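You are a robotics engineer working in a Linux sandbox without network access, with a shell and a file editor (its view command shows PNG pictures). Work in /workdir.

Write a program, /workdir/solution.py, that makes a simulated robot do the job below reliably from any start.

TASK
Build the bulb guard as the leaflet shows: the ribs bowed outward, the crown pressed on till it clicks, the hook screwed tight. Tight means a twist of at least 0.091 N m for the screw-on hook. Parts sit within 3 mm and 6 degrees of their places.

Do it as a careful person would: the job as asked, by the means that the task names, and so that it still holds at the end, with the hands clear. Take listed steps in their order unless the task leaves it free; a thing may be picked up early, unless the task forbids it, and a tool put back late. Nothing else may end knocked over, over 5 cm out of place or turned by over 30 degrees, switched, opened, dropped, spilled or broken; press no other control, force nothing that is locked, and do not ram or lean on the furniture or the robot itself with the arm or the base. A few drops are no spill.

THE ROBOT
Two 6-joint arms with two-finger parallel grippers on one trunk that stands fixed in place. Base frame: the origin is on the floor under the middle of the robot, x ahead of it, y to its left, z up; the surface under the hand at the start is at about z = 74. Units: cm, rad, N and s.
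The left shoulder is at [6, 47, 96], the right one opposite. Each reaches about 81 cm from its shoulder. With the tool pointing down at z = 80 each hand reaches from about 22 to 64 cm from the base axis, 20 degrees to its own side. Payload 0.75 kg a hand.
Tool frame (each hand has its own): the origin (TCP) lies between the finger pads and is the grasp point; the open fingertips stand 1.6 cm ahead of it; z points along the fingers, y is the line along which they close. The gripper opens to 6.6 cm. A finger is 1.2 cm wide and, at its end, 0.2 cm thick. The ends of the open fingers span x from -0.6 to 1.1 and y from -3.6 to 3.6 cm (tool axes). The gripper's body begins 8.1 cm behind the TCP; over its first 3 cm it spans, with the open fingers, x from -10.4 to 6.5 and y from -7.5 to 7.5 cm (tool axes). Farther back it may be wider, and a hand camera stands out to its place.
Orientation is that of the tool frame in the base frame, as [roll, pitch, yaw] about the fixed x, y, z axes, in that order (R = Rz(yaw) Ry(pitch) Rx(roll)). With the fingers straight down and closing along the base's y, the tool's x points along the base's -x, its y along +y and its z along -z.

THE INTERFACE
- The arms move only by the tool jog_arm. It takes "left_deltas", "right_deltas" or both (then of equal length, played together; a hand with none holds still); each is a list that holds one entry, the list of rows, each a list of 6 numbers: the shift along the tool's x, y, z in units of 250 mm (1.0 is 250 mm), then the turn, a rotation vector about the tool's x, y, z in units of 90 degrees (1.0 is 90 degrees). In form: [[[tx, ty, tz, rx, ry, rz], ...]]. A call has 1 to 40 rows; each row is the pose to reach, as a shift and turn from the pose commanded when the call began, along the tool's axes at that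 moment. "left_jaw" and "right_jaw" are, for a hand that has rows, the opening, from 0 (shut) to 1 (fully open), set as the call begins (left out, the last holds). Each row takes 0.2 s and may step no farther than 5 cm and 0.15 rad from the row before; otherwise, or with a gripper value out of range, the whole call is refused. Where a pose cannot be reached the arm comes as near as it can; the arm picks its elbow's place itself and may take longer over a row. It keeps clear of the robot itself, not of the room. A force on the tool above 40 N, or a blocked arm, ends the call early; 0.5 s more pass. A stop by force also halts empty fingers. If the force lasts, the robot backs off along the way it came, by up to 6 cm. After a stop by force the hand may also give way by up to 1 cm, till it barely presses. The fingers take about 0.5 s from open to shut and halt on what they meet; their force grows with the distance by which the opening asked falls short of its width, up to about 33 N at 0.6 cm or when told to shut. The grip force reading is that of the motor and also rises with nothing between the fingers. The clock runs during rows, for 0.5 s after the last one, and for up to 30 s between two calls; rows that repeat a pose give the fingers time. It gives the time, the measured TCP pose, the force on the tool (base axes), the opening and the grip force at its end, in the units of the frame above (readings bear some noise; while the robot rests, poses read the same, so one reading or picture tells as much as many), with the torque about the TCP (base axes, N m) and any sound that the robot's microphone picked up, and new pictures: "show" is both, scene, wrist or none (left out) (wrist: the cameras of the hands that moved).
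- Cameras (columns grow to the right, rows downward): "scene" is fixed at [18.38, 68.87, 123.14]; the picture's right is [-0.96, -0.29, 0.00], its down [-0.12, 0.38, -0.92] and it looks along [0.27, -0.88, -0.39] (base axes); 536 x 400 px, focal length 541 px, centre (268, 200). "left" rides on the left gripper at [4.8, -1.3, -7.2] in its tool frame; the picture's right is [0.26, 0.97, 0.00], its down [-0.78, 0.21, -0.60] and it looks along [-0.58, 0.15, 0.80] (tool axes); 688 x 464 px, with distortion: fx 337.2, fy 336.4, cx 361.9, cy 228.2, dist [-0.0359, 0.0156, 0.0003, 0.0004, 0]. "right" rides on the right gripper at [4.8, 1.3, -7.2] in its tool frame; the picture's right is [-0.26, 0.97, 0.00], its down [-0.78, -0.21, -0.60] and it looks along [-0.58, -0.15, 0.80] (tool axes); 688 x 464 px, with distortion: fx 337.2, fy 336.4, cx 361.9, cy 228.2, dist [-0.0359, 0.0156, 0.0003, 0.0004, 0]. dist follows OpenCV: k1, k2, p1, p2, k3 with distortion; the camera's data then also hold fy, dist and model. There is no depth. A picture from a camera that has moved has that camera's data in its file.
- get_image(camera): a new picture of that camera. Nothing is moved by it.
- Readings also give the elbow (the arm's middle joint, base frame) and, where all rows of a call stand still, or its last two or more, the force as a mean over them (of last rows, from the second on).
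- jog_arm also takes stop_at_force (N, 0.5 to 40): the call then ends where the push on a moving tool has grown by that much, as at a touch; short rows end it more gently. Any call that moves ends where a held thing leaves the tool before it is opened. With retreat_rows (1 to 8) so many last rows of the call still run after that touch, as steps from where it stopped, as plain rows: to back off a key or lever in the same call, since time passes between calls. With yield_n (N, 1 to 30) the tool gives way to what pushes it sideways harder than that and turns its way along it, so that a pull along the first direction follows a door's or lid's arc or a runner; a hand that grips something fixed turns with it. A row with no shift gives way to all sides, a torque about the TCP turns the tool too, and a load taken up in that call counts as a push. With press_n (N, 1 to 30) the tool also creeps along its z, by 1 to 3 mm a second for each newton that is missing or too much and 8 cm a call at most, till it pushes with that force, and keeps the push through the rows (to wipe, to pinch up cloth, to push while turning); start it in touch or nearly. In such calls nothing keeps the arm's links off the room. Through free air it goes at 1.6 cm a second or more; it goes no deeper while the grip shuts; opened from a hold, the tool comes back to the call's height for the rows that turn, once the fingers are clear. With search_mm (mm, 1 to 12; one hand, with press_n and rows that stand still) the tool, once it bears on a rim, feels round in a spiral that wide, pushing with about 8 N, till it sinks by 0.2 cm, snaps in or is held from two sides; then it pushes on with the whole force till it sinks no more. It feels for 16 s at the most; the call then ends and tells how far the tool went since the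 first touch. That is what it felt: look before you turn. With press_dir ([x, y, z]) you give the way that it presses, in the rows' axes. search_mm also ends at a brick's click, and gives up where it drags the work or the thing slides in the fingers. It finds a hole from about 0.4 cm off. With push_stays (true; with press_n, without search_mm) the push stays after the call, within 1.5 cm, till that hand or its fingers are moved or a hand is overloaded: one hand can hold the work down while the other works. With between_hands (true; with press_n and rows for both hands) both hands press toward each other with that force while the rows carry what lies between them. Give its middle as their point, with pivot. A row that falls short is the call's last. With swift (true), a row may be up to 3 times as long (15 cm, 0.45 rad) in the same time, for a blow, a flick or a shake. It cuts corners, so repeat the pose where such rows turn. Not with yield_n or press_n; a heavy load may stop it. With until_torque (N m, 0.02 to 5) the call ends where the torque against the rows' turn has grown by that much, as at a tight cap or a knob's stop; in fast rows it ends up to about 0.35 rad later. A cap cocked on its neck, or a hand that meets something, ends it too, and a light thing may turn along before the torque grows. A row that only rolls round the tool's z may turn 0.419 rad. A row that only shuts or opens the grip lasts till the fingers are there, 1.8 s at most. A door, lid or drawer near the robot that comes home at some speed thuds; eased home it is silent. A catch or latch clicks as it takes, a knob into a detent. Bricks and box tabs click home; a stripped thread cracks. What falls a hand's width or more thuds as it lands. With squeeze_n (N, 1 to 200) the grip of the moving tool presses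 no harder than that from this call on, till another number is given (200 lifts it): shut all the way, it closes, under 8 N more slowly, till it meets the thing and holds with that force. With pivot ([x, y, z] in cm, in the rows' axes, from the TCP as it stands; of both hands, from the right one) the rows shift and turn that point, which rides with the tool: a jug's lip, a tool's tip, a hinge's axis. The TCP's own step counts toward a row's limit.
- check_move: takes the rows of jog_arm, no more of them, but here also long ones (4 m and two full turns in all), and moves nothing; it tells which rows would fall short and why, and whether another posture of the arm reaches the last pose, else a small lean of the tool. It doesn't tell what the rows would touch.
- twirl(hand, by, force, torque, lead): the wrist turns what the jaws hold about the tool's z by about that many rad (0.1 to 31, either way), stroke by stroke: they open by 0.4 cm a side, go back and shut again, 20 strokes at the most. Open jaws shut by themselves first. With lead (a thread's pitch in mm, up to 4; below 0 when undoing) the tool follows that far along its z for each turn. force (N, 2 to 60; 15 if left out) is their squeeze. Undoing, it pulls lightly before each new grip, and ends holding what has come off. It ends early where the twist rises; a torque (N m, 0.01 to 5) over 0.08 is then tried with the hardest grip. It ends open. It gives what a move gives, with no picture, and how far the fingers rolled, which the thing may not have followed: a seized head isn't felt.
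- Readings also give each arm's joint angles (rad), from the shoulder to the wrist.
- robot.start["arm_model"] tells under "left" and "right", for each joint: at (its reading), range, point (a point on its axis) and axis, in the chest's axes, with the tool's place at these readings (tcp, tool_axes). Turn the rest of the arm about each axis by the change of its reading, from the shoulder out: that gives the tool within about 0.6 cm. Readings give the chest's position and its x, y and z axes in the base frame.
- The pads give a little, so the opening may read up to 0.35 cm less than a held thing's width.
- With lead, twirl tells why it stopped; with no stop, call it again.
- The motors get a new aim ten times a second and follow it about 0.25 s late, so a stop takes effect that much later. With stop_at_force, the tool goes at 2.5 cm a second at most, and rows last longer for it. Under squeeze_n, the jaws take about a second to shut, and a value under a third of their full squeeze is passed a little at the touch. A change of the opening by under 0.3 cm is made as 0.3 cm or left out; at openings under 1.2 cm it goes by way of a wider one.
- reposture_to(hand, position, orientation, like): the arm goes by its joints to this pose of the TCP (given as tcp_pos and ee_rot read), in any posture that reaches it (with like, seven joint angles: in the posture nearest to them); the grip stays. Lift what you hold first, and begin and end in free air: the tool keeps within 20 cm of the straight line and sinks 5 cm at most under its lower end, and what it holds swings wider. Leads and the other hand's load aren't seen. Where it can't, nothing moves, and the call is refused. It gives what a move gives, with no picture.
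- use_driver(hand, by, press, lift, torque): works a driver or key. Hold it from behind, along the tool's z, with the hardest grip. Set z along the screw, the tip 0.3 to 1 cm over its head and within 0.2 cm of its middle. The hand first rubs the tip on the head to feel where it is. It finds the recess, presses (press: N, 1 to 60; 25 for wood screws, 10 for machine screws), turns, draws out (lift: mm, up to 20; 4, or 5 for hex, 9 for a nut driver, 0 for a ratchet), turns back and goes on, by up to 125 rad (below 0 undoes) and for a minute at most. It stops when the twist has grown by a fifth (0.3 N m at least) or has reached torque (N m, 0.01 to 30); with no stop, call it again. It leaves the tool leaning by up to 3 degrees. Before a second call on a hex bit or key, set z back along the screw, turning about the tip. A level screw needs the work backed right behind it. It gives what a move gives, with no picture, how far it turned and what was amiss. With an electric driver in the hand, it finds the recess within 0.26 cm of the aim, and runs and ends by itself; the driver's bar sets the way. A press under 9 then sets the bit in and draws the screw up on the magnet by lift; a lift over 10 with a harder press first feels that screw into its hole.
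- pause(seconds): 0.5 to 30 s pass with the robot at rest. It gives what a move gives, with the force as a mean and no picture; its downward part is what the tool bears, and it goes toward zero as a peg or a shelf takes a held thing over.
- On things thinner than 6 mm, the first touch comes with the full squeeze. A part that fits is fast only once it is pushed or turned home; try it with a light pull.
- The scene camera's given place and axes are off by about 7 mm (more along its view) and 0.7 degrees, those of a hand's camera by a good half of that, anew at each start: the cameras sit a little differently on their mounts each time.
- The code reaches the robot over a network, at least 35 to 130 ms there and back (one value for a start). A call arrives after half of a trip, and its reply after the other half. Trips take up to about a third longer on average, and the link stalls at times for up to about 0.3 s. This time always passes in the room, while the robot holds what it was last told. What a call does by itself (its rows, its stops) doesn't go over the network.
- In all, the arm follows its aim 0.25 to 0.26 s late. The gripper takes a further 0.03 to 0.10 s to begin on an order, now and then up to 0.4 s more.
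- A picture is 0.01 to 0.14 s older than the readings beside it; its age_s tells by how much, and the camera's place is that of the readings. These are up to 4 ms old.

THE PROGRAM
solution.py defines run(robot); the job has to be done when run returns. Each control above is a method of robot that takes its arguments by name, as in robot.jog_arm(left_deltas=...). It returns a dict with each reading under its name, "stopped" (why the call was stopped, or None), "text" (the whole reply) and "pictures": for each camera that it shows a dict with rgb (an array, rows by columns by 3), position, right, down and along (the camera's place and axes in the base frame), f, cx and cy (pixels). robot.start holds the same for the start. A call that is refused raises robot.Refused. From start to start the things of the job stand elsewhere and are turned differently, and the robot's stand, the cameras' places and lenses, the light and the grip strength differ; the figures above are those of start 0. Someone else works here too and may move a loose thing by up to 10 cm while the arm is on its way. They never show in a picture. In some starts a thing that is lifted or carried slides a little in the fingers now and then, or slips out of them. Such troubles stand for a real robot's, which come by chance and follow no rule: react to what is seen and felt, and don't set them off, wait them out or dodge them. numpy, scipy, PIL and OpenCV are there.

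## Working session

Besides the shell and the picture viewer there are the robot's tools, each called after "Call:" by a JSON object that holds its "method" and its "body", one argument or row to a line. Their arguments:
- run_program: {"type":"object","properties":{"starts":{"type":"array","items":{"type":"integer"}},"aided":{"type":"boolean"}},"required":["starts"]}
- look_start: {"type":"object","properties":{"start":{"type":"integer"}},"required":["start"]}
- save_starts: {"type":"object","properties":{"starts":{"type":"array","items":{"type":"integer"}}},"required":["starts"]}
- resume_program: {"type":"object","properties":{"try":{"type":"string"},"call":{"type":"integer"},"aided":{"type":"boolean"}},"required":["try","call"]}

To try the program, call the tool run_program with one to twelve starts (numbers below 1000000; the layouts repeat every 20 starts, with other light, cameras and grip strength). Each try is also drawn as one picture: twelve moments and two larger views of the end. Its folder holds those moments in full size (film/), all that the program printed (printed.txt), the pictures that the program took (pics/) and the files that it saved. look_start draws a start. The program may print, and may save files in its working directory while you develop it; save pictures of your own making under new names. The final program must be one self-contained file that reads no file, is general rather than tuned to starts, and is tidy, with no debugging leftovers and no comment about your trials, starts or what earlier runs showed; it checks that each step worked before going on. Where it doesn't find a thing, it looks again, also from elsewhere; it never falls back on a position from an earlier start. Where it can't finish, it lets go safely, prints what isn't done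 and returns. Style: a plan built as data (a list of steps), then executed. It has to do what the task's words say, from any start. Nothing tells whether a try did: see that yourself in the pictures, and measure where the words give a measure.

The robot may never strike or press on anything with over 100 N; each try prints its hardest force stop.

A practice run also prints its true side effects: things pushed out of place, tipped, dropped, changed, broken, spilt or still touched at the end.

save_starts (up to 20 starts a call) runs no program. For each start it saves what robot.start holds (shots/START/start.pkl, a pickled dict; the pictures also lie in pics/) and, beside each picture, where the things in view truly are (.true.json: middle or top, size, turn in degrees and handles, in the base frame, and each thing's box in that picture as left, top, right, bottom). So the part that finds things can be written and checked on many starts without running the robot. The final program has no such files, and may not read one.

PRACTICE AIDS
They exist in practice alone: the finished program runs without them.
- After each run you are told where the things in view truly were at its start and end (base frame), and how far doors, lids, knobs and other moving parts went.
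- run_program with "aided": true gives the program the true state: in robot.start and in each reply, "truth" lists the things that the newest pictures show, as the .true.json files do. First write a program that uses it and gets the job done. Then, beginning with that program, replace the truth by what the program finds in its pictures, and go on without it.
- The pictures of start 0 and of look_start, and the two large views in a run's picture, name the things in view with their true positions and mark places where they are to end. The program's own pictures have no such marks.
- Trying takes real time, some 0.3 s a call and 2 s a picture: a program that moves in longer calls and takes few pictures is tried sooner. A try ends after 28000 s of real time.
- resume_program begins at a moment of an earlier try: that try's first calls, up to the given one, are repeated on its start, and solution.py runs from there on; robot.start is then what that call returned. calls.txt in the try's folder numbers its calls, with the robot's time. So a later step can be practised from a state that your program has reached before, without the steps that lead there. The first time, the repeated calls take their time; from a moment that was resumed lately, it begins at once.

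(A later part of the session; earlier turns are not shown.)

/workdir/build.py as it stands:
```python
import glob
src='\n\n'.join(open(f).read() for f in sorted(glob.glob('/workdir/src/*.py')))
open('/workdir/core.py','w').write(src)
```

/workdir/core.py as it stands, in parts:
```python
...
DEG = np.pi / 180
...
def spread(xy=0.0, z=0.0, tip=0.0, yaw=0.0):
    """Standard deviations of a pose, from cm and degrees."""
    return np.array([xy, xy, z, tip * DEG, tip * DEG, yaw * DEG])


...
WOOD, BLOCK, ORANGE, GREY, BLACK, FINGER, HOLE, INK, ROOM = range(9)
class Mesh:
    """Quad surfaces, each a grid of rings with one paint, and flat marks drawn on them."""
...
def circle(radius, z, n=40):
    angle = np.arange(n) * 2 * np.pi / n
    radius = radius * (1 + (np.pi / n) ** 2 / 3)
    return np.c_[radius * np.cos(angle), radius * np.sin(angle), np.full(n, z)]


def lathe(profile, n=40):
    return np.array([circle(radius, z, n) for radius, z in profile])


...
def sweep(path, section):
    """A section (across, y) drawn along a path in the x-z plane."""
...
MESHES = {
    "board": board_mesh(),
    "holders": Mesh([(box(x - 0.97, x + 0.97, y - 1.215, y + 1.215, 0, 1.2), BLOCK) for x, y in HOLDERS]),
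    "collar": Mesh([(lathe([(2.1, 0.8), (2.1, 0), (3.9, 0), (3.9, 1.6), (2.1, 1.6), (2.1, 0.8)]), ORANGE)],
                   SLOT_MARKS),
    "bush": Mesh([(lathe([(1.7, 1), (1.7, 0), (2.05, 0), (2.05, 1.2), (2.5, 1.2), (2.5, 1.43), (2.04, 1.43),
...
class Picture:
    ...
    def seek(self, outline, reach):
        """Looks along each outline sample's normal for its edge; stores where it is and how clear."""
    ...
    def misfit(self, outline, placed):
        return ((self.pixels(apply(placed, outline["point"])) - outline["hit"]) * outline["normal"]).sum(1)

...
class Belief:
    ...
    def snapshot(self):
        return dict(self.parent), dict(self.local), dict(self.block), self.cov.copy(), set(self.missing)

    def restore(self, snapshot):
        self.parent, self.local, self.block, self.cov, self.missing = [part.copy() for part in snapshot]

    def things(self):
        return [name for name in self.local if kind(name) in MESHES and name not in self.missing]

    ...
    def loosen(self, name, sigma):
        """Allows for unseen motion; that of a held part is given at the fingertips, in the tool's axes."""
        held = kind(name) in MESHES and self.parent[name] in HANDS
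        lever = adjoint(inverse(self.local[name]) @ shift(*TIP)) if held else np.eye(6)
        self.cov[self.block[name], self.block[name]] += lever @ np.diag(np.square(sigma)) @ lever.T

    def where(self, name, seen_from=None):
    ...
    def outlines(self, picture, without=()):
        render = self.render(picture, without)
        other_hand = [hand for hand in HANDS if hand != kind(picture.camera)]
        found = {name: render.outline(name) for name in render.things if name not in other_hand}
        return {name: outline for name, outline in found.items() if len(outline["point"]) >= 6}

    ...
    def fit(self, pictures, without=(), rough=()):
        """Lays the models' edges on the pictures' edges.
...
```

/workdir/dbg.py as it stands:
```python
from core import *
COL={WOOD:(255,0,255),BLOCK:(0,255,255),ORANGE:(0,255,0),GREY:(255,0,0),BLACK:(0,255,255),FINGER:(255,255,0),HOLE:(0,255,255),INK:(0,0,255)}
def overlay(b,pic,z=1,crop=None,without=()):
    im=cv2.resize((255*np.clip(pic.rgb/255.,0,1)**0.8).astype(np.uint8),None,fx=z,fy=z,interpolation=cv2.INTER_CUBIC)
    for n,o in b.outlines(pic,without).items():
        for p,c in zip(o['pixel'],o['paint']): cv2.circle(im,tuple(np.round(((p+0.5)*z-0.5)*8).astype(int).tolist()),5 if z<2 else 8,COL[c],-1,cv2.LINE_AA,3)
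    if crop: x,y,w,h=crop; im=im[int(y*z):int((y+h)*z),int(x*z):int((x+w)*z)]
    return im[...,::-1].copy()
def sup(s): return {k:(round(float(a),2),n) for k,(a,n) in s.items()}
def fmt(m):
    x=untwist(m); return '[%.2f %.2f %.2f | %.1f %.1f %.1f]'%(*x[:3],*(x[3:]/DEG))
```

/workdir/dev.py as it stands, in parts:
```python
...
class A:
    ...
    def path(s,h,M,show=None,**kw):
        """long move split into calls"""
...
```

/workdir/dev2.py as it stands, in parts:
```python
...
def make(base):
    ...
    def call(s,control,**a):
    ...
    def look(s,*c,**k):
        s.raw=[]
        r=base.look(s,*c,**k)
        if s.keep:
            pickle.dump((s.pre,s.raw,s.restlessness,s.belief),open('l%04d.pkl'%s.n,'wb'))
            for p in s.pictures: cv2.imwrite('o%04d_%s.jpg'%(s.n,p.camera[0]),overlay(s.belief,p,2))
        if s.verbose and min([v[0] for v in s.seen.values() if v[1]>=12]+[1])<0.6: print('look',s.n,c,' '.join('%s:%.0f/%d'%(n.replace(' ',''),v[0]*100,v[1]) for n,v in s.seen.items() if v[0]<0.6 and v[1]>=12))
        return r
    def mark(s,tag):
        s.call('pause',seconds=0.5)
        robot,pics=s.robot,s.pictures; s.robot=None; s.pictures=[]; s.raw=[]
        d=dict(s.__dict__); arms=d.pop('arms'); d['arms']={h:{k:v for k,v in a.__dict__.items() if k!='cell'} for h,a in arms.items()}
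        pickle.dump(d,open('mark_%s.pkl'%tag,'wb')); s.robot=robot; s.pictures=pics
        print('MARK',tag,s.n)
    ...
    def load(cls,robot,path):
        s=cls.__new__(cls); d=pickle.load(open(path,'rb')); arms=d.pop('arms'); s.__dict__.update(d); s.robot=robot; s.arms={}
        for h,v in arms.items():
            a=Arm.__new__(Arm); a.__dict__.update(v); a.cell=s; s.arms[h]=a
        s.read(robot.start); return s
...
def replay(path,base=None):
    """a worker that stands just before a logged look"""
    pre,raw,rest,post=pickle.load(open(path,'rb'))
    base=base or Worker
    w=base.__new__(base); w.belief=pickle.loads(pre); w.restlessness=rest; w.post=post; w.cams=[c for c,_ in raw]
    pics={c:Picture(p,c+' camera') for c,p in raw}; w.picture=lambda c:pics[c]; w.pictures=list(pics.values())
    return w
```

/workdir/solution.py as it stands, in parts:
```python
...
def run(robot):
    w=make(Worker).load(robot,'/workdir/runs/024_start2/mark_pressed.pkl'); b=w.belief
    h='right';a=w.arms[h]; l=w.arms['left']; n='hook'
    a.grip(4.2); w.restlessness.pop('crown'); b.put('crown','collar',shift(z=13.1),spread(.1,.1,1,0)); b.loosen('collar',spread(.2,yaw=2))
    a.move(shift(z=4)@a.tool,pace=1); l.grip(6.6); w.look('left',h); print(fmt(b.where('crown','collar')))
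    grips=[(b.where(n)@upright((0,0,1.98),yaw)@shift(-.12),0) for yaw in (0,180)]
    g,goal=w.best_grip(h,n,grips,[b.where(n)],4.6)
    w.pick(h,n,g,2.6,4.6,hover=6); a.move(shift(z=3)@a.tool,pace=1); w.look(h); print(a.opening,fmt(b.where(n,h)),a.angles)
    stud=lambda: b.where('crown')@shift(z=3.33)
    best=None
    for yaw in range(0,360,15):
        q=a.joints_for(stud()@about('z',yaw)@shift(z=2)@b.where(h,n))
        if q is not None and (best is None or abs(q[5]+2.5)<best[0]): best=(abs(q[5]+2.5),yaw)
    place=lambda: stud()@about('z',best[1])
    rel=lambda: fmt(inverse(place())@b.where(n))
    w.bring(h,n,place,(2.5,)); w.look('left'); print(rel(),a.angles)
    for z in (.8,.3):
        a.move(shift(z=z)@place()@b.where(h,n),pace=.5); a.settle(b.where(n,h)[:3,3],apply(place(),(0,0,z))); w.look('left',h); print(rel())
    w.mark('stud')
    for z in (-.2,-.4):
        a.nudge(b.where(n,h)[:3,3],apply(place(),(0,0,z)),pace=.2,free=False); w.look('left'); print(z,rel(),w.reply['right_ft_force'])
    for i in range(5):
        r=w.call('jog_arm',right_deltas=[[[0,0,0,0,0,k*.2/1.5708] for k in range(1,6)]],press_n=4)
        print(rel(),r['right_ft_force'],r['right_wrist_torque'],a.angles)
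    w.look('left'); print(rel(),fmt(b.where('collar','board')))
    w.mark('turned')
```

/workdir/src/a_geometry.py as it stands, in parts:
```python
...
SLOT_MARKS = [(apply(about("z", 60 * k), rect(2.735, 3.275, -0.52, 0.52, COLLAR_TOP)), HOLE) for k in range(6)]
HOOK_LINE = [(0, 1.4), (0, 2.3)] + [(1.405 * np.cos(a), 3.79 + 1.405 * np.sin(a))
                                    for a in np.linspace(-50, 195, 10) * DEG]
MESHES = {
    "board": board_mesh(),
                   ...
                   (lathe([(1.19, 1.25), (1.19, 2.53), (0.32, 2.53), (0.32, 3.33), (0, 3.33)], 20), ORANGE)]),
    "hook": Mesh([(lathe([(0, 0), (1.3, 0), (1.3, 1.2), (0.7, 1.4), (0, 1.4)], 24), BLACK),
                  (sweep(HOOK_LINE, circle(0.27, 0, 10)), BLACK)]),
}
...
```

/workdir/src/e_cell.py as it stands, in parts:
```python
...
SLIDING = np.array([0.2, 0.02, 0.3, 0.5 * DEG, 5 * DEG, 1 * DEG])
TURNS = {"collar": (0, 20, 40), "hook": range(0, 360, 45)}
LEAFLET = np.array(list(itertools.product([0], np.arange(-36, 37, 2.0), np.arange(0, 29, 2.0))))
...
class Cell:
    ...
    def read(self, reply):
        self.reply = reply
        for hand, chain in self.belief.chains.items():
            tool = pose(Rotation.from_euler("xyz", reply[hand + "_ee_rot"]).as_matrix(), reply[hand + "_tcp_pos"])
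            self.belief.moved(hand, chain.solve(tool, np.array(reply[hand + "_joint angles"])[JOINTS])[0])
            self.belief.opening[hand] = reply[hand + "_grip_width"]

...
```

View /workdir/my/a.png

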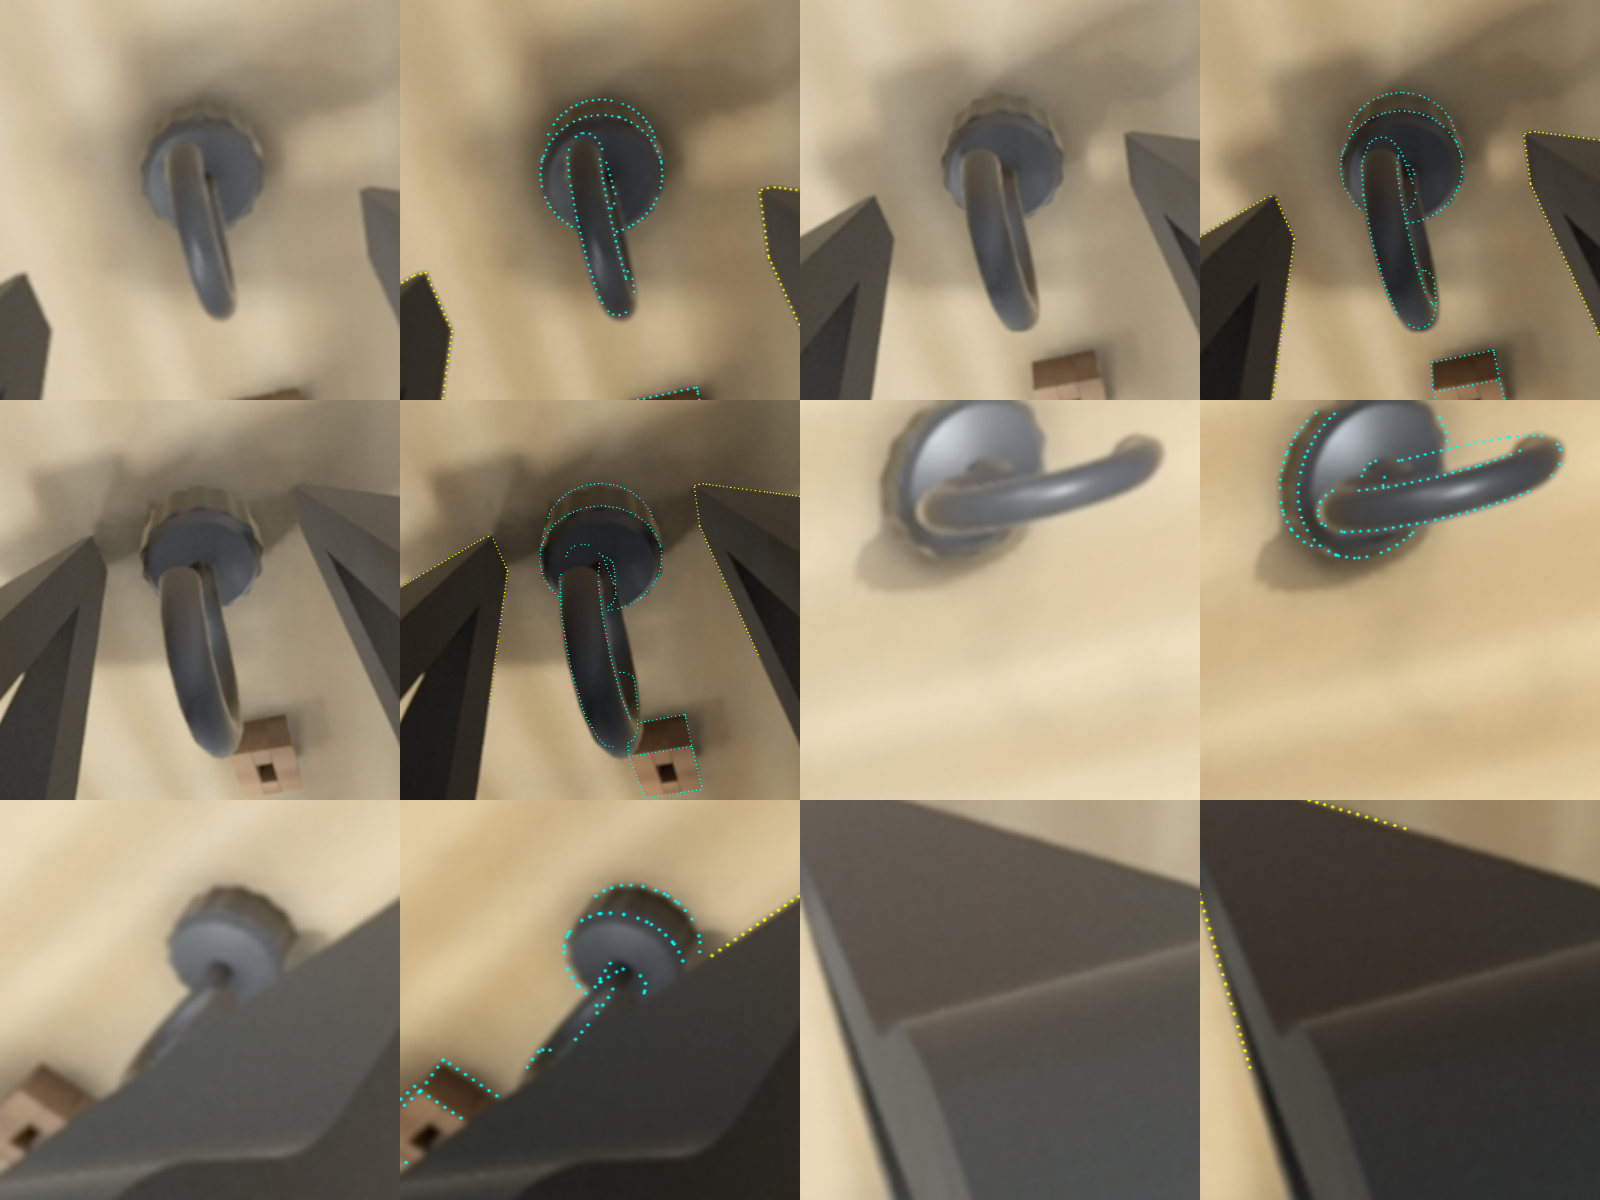

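```bash
cd /workdir && cat > t7.py <<'EOF'
from dev2 import *
import core
from scipy.optimize import least_squares
fs=['runs/025_start2/l041%d.pkl'%k for k in (3,5,7)]+['runs/022_start2/l0%d.pkl'%k for k in (181,214,236,255,325,352)]
W=[replay(f) for f in fs]
def mesh(p):
    R,H,H2,zc,rr,rt,ex=p
    line=[(ex+rr*np.cos(a),zc+rr*np.sin(a)) for a in np.linspace(-15,195,13)*DEG]
    return Mesh([(lathe([(0,0),(R,0),(R,H),(0.3,H2),(0.3,2.1),(0,2.1)],24),BLACK),(sweep(line,circle(rt,0,10)),BLACK)])
def cost(p,show=False):
    core.MESHES['hook']=mesh(p); tot=0; sh=[]
    for w in W:
        b=w.post; s=b.snapshot(); pic=w.pictures[-1]; b.loosen('hook',spread(.1,yaw=2))
        others=[n for n in b.things() if n!='hook']
        r=b.fit([pic],without=others).get('hook',(0,0)); o=b.outlines(pic).get('hook')
        if o:
            pic.seek(o,3); m=pic.misfit(o,b.where('hook',pic.camera)); ok=o['weight']>.15
            tot+=np.mean(np.where(ok,np.minimum(m**2,4),3)); sh.append(round(r[0],2))
        b.restore(s)
    if show: print(sh)
    return tot
p=np.array([1.3,1.15,1.45,3.85,1.4,.3,0]); c=cost(p,1)
for step in (.08,.04,.02):
    for rep in range(2):
        for i in range(6):
            for d in (step,-step):
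                q=p.copy(); q[i]+=d; cq=cost(q)
                if cq<c: p,c=q,cq; break
    print(p,c); cost(p,1)
EOF
time python3 t7.py
```

```text
[np.float64(0.83), np.float64(0.89), np.float64(0.75), np.float64(0.86), np.float64(0.89), np.float64(0.89), np.float64(0.78)]
[1.3  1.07 1.45 3.77 1.4  0.3  0.  ] 6.669398389700248
[np.float64(0.84), np.float64(0.83), np.float64(0.73), np.float64(0.89), np.float64(0.88), np.float64(0.91), np.float64(0.83)]
[1.3  1.07 1.45 3.77 1.4  0.3  0.  ] 6.669398389700248
[np.float64(0.84), np.float64(0.83), np.float64(0.73), np.float64(0.89), np.float64(0.88), np.float64(0.91), np.float64(0.83)]
[1.3  1.07 1.47 3.77 1.42 0.3  0.  ] 6.582693379365773
[np.float64(0.82), np.float64(0.83), np.float64(0.73), np.float64(0.9), np.float64(0.9), np.float64(0.9), np.float64(0.8)]
real	2m28.122s
user	4m52.041s
sys	0m0.280s
```

```bash
cd /workdir && python3 - <<'EOF'
p='src/a_geometry.py'; s=open(p).read()
a=s.index('HOOK_LINE = '); e=s.index('MESHES = {')
s=s[:a]+'HOOK_ARCH = [(1.42 * np.cos(a), 3.82 + 1.42 * np.sin(a)) for a in np.linspace(-15, 195, 13) * DEG]\n'+s[e:]
s=s.replace('''lathe([(0, 0), (1.3, 0), (1.3, 1.2), (0.7, 1.4), (0, 1.4)], 24), BLACK),
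                  (sweep(HOOK_LINE, circle(0.27, 0, 10)), BLACK)''','''lathe([(0, 0), (1.3, 0), (1.3, 1.1), (0.3, 1.46), (0.3, 2.1), (0, 2.1)], 24), BLACK),
                  (sweep(HOOK_ARCH, circle(0.3, 0, 10)), BLACK)''')
open(p,'w').write(s)
p='src/e_cell.py'; s=open(p).read()
s=s.replace('"hook": range(0, 360, 45)','"hook": range(0, 180, 30)')
open(p,'w').write(s)
EOF
python3 build.py; sed -i 's/shift(z=13.1),spread/shift(z=13.05),spread/' solution.py
```

```text
(no output)
```

Call:
{"method": "resume_program", "body": {
  "try": "024_start2",
  "call": 406
}}

```text
start 2: the program ran to its end; ended at 833 s after 40 calls; force stops 0; side effects: guard hook is still touched; picture: runs/026_start2/film.png
truly, at the start (base frame, cm): guard collar middle [43.1, -0.6, 76.9], turned -92.0 degrees; holder bush middle [36.0, 12.6, 77.3], turned -92.0 degrees; curved guard rib middle [39.4, 20.0, 82.9], turned -2.0 degrees; curved guard rib middle [39.6, 26.2, 82.9], turned -2.0 degrees; curved guard rib middle [39.8, 32.4, 82.9], turned -2.0 degrees; curved guard rib middle [37.2, -21.0, 82.9], turned -2.0 degrees; curved guard rib middle [37.0, -27.2, 82.9], turned -2.0 degrees; curved guard rib middle [36.9, -33.4, 82.9], turned -2.0 degrees; guard hoop middle [51.1, 18.1, 76.8], turned -92.0 degrees; guard crown middle [51.1, -17.9, 77.7], turned -92.0 degrees; screw-on hook middle [35.7, -13.0, 78.9], turned -92.0 degrees; bulb guard jig board middle [43.1, -0.6, 75.6], turned -92.0 degrees; bulb guard leaflet middle [73.3, 5.2, 87.3], turned -93.0 degrees
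truly, at the end (base frame, cm): guard collar middle [31.2, 1.8, 76.9], turned -105.0 degrees; holder bush middle [31.2, 1.8, 77.8], turned 15.0 degrees; curved guard rib middle [35.4, 3.0, 83.2], turned 16.0 degrees; curved guard rib middle [32.2, 5.7, 83.3], turned 75.0 degrees; curved guard rib middle [28.1, 4.9, 83.2], turned 136.0 degrees; curved guard rib middle [34.3, -1.2, 83.2], turned -44.0 degrees; curved guard rib middle [30.1, -2.3, 83.2], turned -103.0 degrees; curved guard rib middle [27.0, 0.8, 83.2], turned -166.0 degrees; guard hoop middle [31.2, 1.9, 83.8], turned -136.0 degrees; guard crown middle [31.2, 1.8, 90.8], turned -104.0 degrees; screw-on hook middle [31.2, 1.8, 95.0], turned -83.0 degrees; bulb guard jig board middle [43.1, -0.6, 75.6], turned -92.0 degrees; bulb guard leaflet middle [73.3, 5.2, 87.3], turned -93.0 degrees
look 411 ('left', 'right') rib4:57/37
[0.17 -0.01 13.01 | -0.0 -0.0 -0.0]
2.48 [0.05 -0.01 1.96 | 179.7 -0.1 0.3] [0.83 0.54 1.66 0.07 0.94 2.46]
look 424 ('right',) rib1:53/19 rib2:25/16 rib3:24/41 rib4:9/44 rib5:17/52 hoop:19/100 collar:19/144 bush:14/122
look 425 ('left',) rib6:43/81 crown:30/96 hook:42/53
[0.35 -2.24 2.57 | -0.2 -0.6 6.3] [ 1.04  0.74  0.75  0.05  1.65 -2.58]
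look 431 ('left', 'right') rib2:51/150 rib3:48/87 rib4:36/192 rib5:37/107 collar:11/153 bush:11/150
[0.89 0.85 1.14 | 0.5 0.9 -0.4]
[0.10 0.07 0.23 | -0.2 0.2 0.3]
MARK stud 435
look 437 ('left',) collar:39/18
-0.2 [-0.05 -0.01 -0.13 | -0.6 0.7 0.3] [-1.3, -2.4, 5.2]
look 439 ('left',) collar:44/18
-0.4 [-0.03 -0.01 -0.13 | -0.4 0.8 0.3] [-4.3, -7.4, 1.9]
[0.09 -0.02 -0.21 | 0.3 0.2 -56.7] [-2.6, -2.3, 2.5] [0.11, -0.09, 0.02] [ 1.07  0.74  0.83  0.05  1.57 -1.45]
[0.04 -0.07 -0.24 | 0.6 0.3 -114.0] [2.3, 3.1, 7.6] [-0.21, -0.01, 0.02] [ 1.07  0.74  0.83  0.05  1.57 -0.45]
[-0.04 -0.11 -0.24 | 0.8 0.1 -171.3] [-1.3, -3.6, 7.9] [-0.08, 0.02, 0.02] [1.07 0.74 0.83 0.05 1.57 0.55]
[-0.07 -0.04 -0.26 | -0.7 0.1 131.4] [-2.0, -2.4, 5.4] [-0.09, 0.02, -0.03] [1.07 0.74 0.83 0.05 1.57 1.55]
[-0.05 -0.01 -0.30 | -0.5 0.3 74.0] [-1.9, -2.9, 1.9] [0.08, -0.09, 0.03] [1.07 0.75 0.83 0.05 1.58 2.55]
look 445 ('left',) collar:51/37 hook:54/24
[-0.06 0.03 -0.33 | -0.5 0.2 74.2] [-12.12 2.05 0.00 | 0.0 -0.0 22.8]
MARK turned 446
```

```bash
cd /workdir && sed -n '406,426p' runs/026_start2/calls.txt | tr '\n' ';'; ls runs/026_start2/film; python3 - <<'EOF'
import cv2,glob,numpy as np
fs=sorted(glob.glob('runs/026_start2/film/*'))[:6]
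ims=[cv2.imread(f) for f in fs]; print(ims[0].shape)
ims=[cv2.resize(i[40:340,100:400],None,fx=1.8,fy=1.8) for i in ims]
cv2.imwrite('my/a.png',np.vstack([np.hstack(ims[:3]),np.hstack(ims[3:])]))
EOF
```

```text
406 726.8 s pause;407 727.9 s jog_arm;408 729.7 s jog_arm;409 730.8 s jog_arm;410 730.9 s get_image;411 731.1 s get_image;412 745.4 s jog_arm;413 745.4 s get_image;414 748.2 s jog_arm;415 749.2 s jog_arm;416 749.2 s get_image;417 751.6 s jog_arm;418 751.7 s get_image;419 754.0 s jog_arm;420 756.0 s jog_arm;421 756.1 s get_image;422 766.0 s jog_arm;423 768.9 s jog_arm;424 769.0 s get_image;425 779.3 s get_image;426 787.6 s jog_arm;00_726s.png
01_726s.png
02_766s.png
03_766s.png
04_766s.png
05_766s.png
06_808s.png
07_808s.png
08_808s.png
09_808s.png
10_833s.png
11_833s.png
(400, 640, 3)
```

View /workdir/my/a.png

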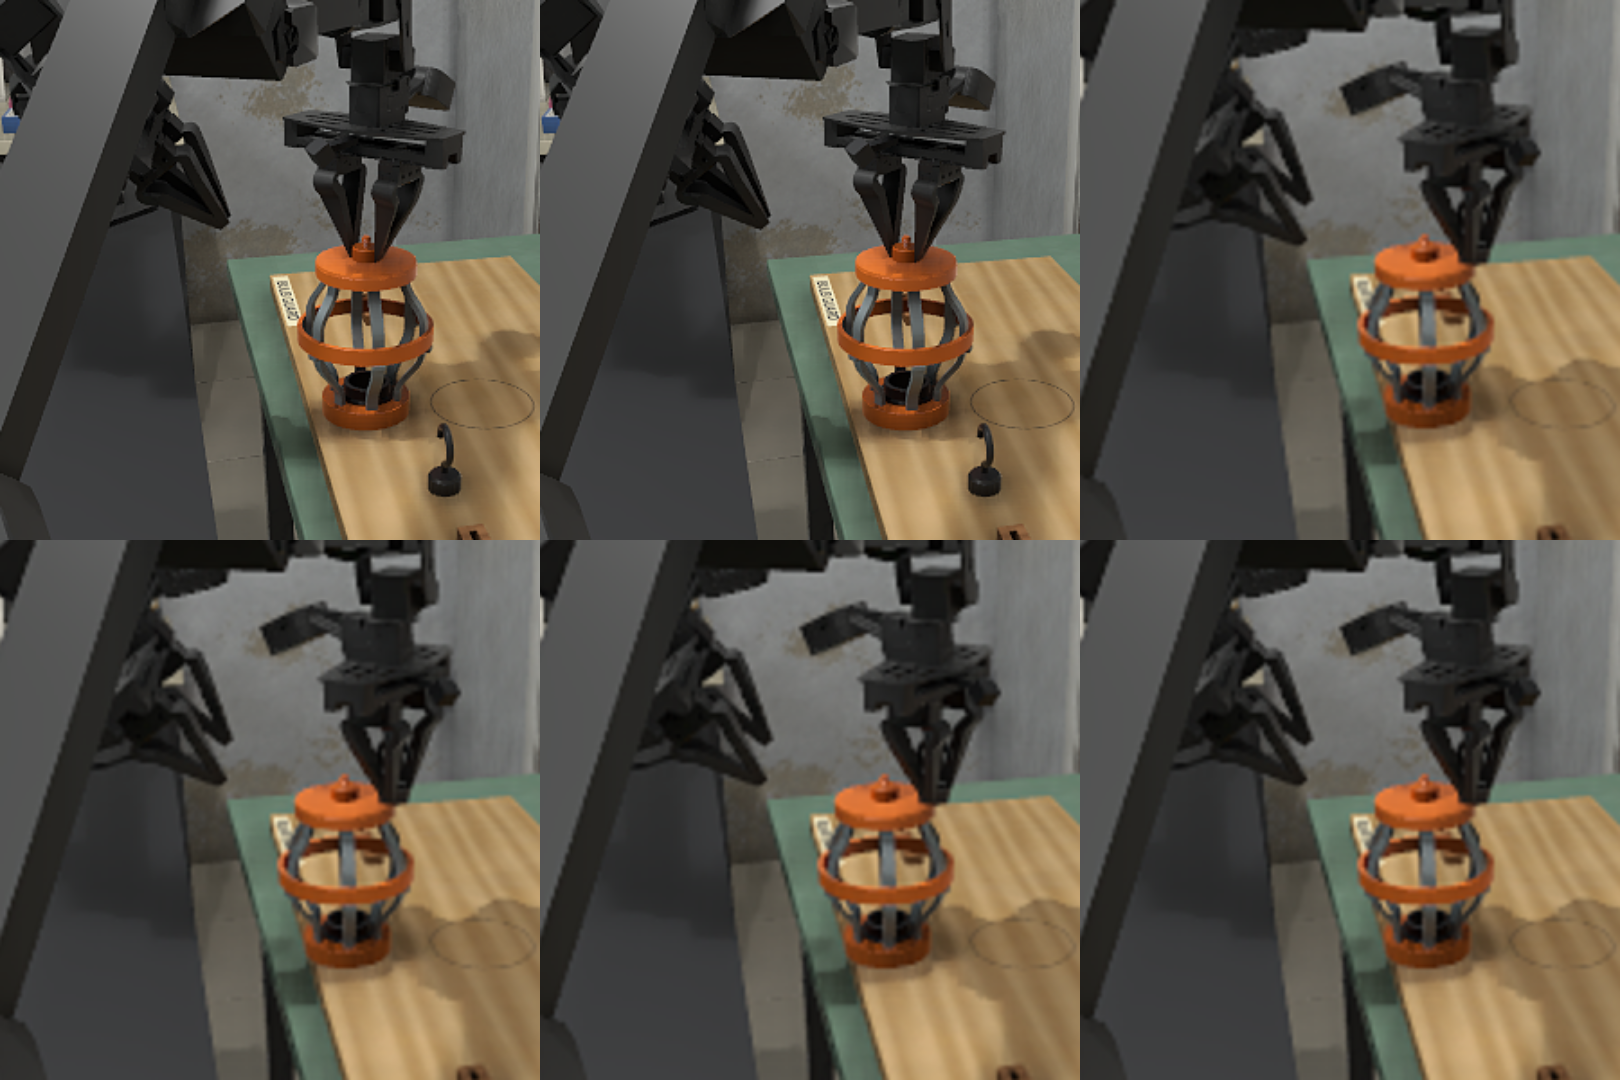

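```bash
cd /workdir && cat > solution.py <<'EOF'
import sys; sys.path.insert(0,'/workdir')
from dev2 import *
def run(robot):
    w=make(Worker).load(robot,'/workdir/runs/026_start2/mark_turned.pkl'); b=w.belief
    h='right';a=w.arms[h]; l=w.arms['left']; n='hook'; w.verbose=False
    z=lambda: b.where(h,'crown')[2,3]
    def roll(by,steps,**k): return w.call('jog_arm',right_deltas=[[[0,0,0,0,0,i*by/steps/1.5708] for i in range(1,steps+1)]+k.pop('more',[])],**k)
    w.restlessness['collar']=spread(.1,yaw=3)
    b.missing.add('hook')
    for i in range(12):
        w.call('jog_arm',right_deltas=[[[0]*6]*2],right_jaw=.65)
        roll(-np.pi,9); r=w.call('jog_arm',right_deltas=[[[0]*6]*3],right_jaw=0); o=a.opening
        s=''
        for k in range(3):
            r=roll(np.pi/3,5,press_n=6); s+=' %.2f/%.2f'%(z(),r['right_wrist_torque'][2])
        w.look('left'); print(i,o,s,np.round(a.angles,3),fmt(b.where('collar','board')))
        if i==3: w.mark('mid')
EOF
```

```text
(no output)
```

Call:
{"method": "resume_program", "body": {
  "try": "026_start2",
  "call": 446
}}

```text
start 2: the program ran to its end; ended at 1023 s after 85 calls; force stops 0; side effects: guard board is still touched; picture: runs/027_start2/film.png
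truly, at the start (base frame, cm): guard collar middle [43.1, -0.6, 76.9], turned -92.0 degrees; holder bush middle [36.0, 12.6, 77.3], turned -92.0 degrees; curved guard rib middle [39.4, 20.0, 82.9], turned -2.0 degrees; curved guard rib middle [39.6, 26.2, 82.9], turned -2.0 degrees; curved guard rib middle [39.8, 32.4, 82.9], turned -2.0 degrees; curved guard rib middle [37.2, -21.0, 82.9], turned -2.0 degrees; curved guard rib middle [37.0, -27.2, 82.9], turned -2.0 degrees; curved guard rib middle [36.9, -33.4, 82.9], turned -2.0 degrees; guard hoop middle [51.1, 18.1, 76.8], turned -92.0 degrees; guard crown middle [51.1, -17.9, 77.7], turned -92.0 degrees; screw-on hook middle [35.7, -13.0, 78.9], turned -92.0 degrees; bulb guard jig board middle [43.1, -0.6, 75.6], turned -92.0 degrees; bulb guard leaflet middle [73.3, 5.2, 87.3], turned -93.0 degrees
truly, at the end (base frame, cm): guard collar middle [39.3, 0.3, 80.1], turned 156.0 degrees; holder bush middle [38.6, -6.5, 77.9], turned -78.0 degrees; curved guard rib middle [36.4, -6.3, 77.8], turned -165.0 degrees; curved guard rib middle [40.4, -6.8, 77.8], turned -30.0 degrees; curved guard rib middle [42.6, -6.6, 80.8], turned -9.0 degrees; curved guard rib middle [34.2, -5.4, 80.8], turned 173.0 degrees; curved guard rib middle [36.4, -5.1, 84.5], turned 162.0 degrees; curved guard rib middle [40.7, -5.7, 84.4], turned 2.0 degrees; guard hoop middle [38.1, -8.5, 82.0], turned -8.0 degrees; guard crown middle [37.4, -13.3, 82.3], turned 157.0 degrees; screw-on hook middle [36.8, -17.3, 83.0], turned 174.0 degrees; bulb guard jig board middle [43.1, -0.5, 75.6], turned -92.0 degrees; bulb guard leaflet middle [73.3, 5.2, 87.3], turned -93.0 degrees
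0 2.48  4.51/0.04 4.49/-0.01 4.47/-0.01 [1.07 0.75 0.84 0.05 1.56 2.55] [-12.13 1.92 0.00 | 0.0 -0.0 20.6]
1 2.46  4.02/0.03 3.99/0.05 4.00/-0.02 [1.07 0.75 0.85 0.06 1.55 2.54] [-12.21 2.21 0.00 | 0.0 -0.0 13.2]
2 2.25  3.27/0.07 3.27/0.04 3.25/0.15 [1.07 0.75 0.88 0.06 1.51 2.54] [-12.18 1.95 0.00 | 0.0 -0.0 15.3]
3 2.24  3.08/0.09 3.07/0.11 3.07/0.14 [1.07 0.74 0.89 0.05 1.5  2.54] [-12.17 1.79 -0.00 | 0.0 0.0 7.0]
MARK mid 475
4 1.63  3.08/0.02 3.07/0.13 3.10/0.06 [1.07 0.75 0.89 0.05 1.51 2.54] [-12.17 1.83 -0.00 | 0.0 0.0 9.5]
5 0.0  3.07/0.01 3.05/0.04 3.06/0.12 [1.07 0.74 0.9  0.05 1.5  2.55] [-12.17 1.85 -0.00 | 0.0 0.0 11.2]
6 0.0  3.08/0.09 3.08/0.06 3.06/0.05 [1.07 0.75 0.89 0.05 1.51 2.55] [-12.17 1.86 -0.00 | 0.0 -0.0 12.7]
7 0.0  1.31/-0.01 -0.33/0.03 -0.56/0.02 [1.08 0.76 0.98 0.05 1.39 2.55] [-12.17 1.86 -0.00 | 0.0 -0.0 13.5]
8 0.0  -2.55/0.03 -4.08/0.02 -5.61/0.03 [1.08 0.82 1.05 0.06 1.28 2.54] [-12.19 1.88 -0.00 | 0.0 -0.0 15.1]
9 0.0  -7.07/0.02 -8.71/-0.02 -10.09/-0.01 [1.09 0.88 1.09 0.06 1.18 2.54] [-12.18 1.82 0.00 | 0.0 -0.0 16.6]
10 0.0  -11.27/0.06 -11.25/0.03 -11.25/0.00 [1.09 0.9  1.09 0.06 1.15 2.54] [-12.17 1.95 0.00 | 0.0 -0.0 21.2]
11 0.0  -11.23/0.07 -11.24/0.02 -11.24/-0.01 [1.09 0.9  1.09 0.06 1.15 2.54] [-12.16 2.00 0.00 | 0.0 -0.0 21.2]
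```

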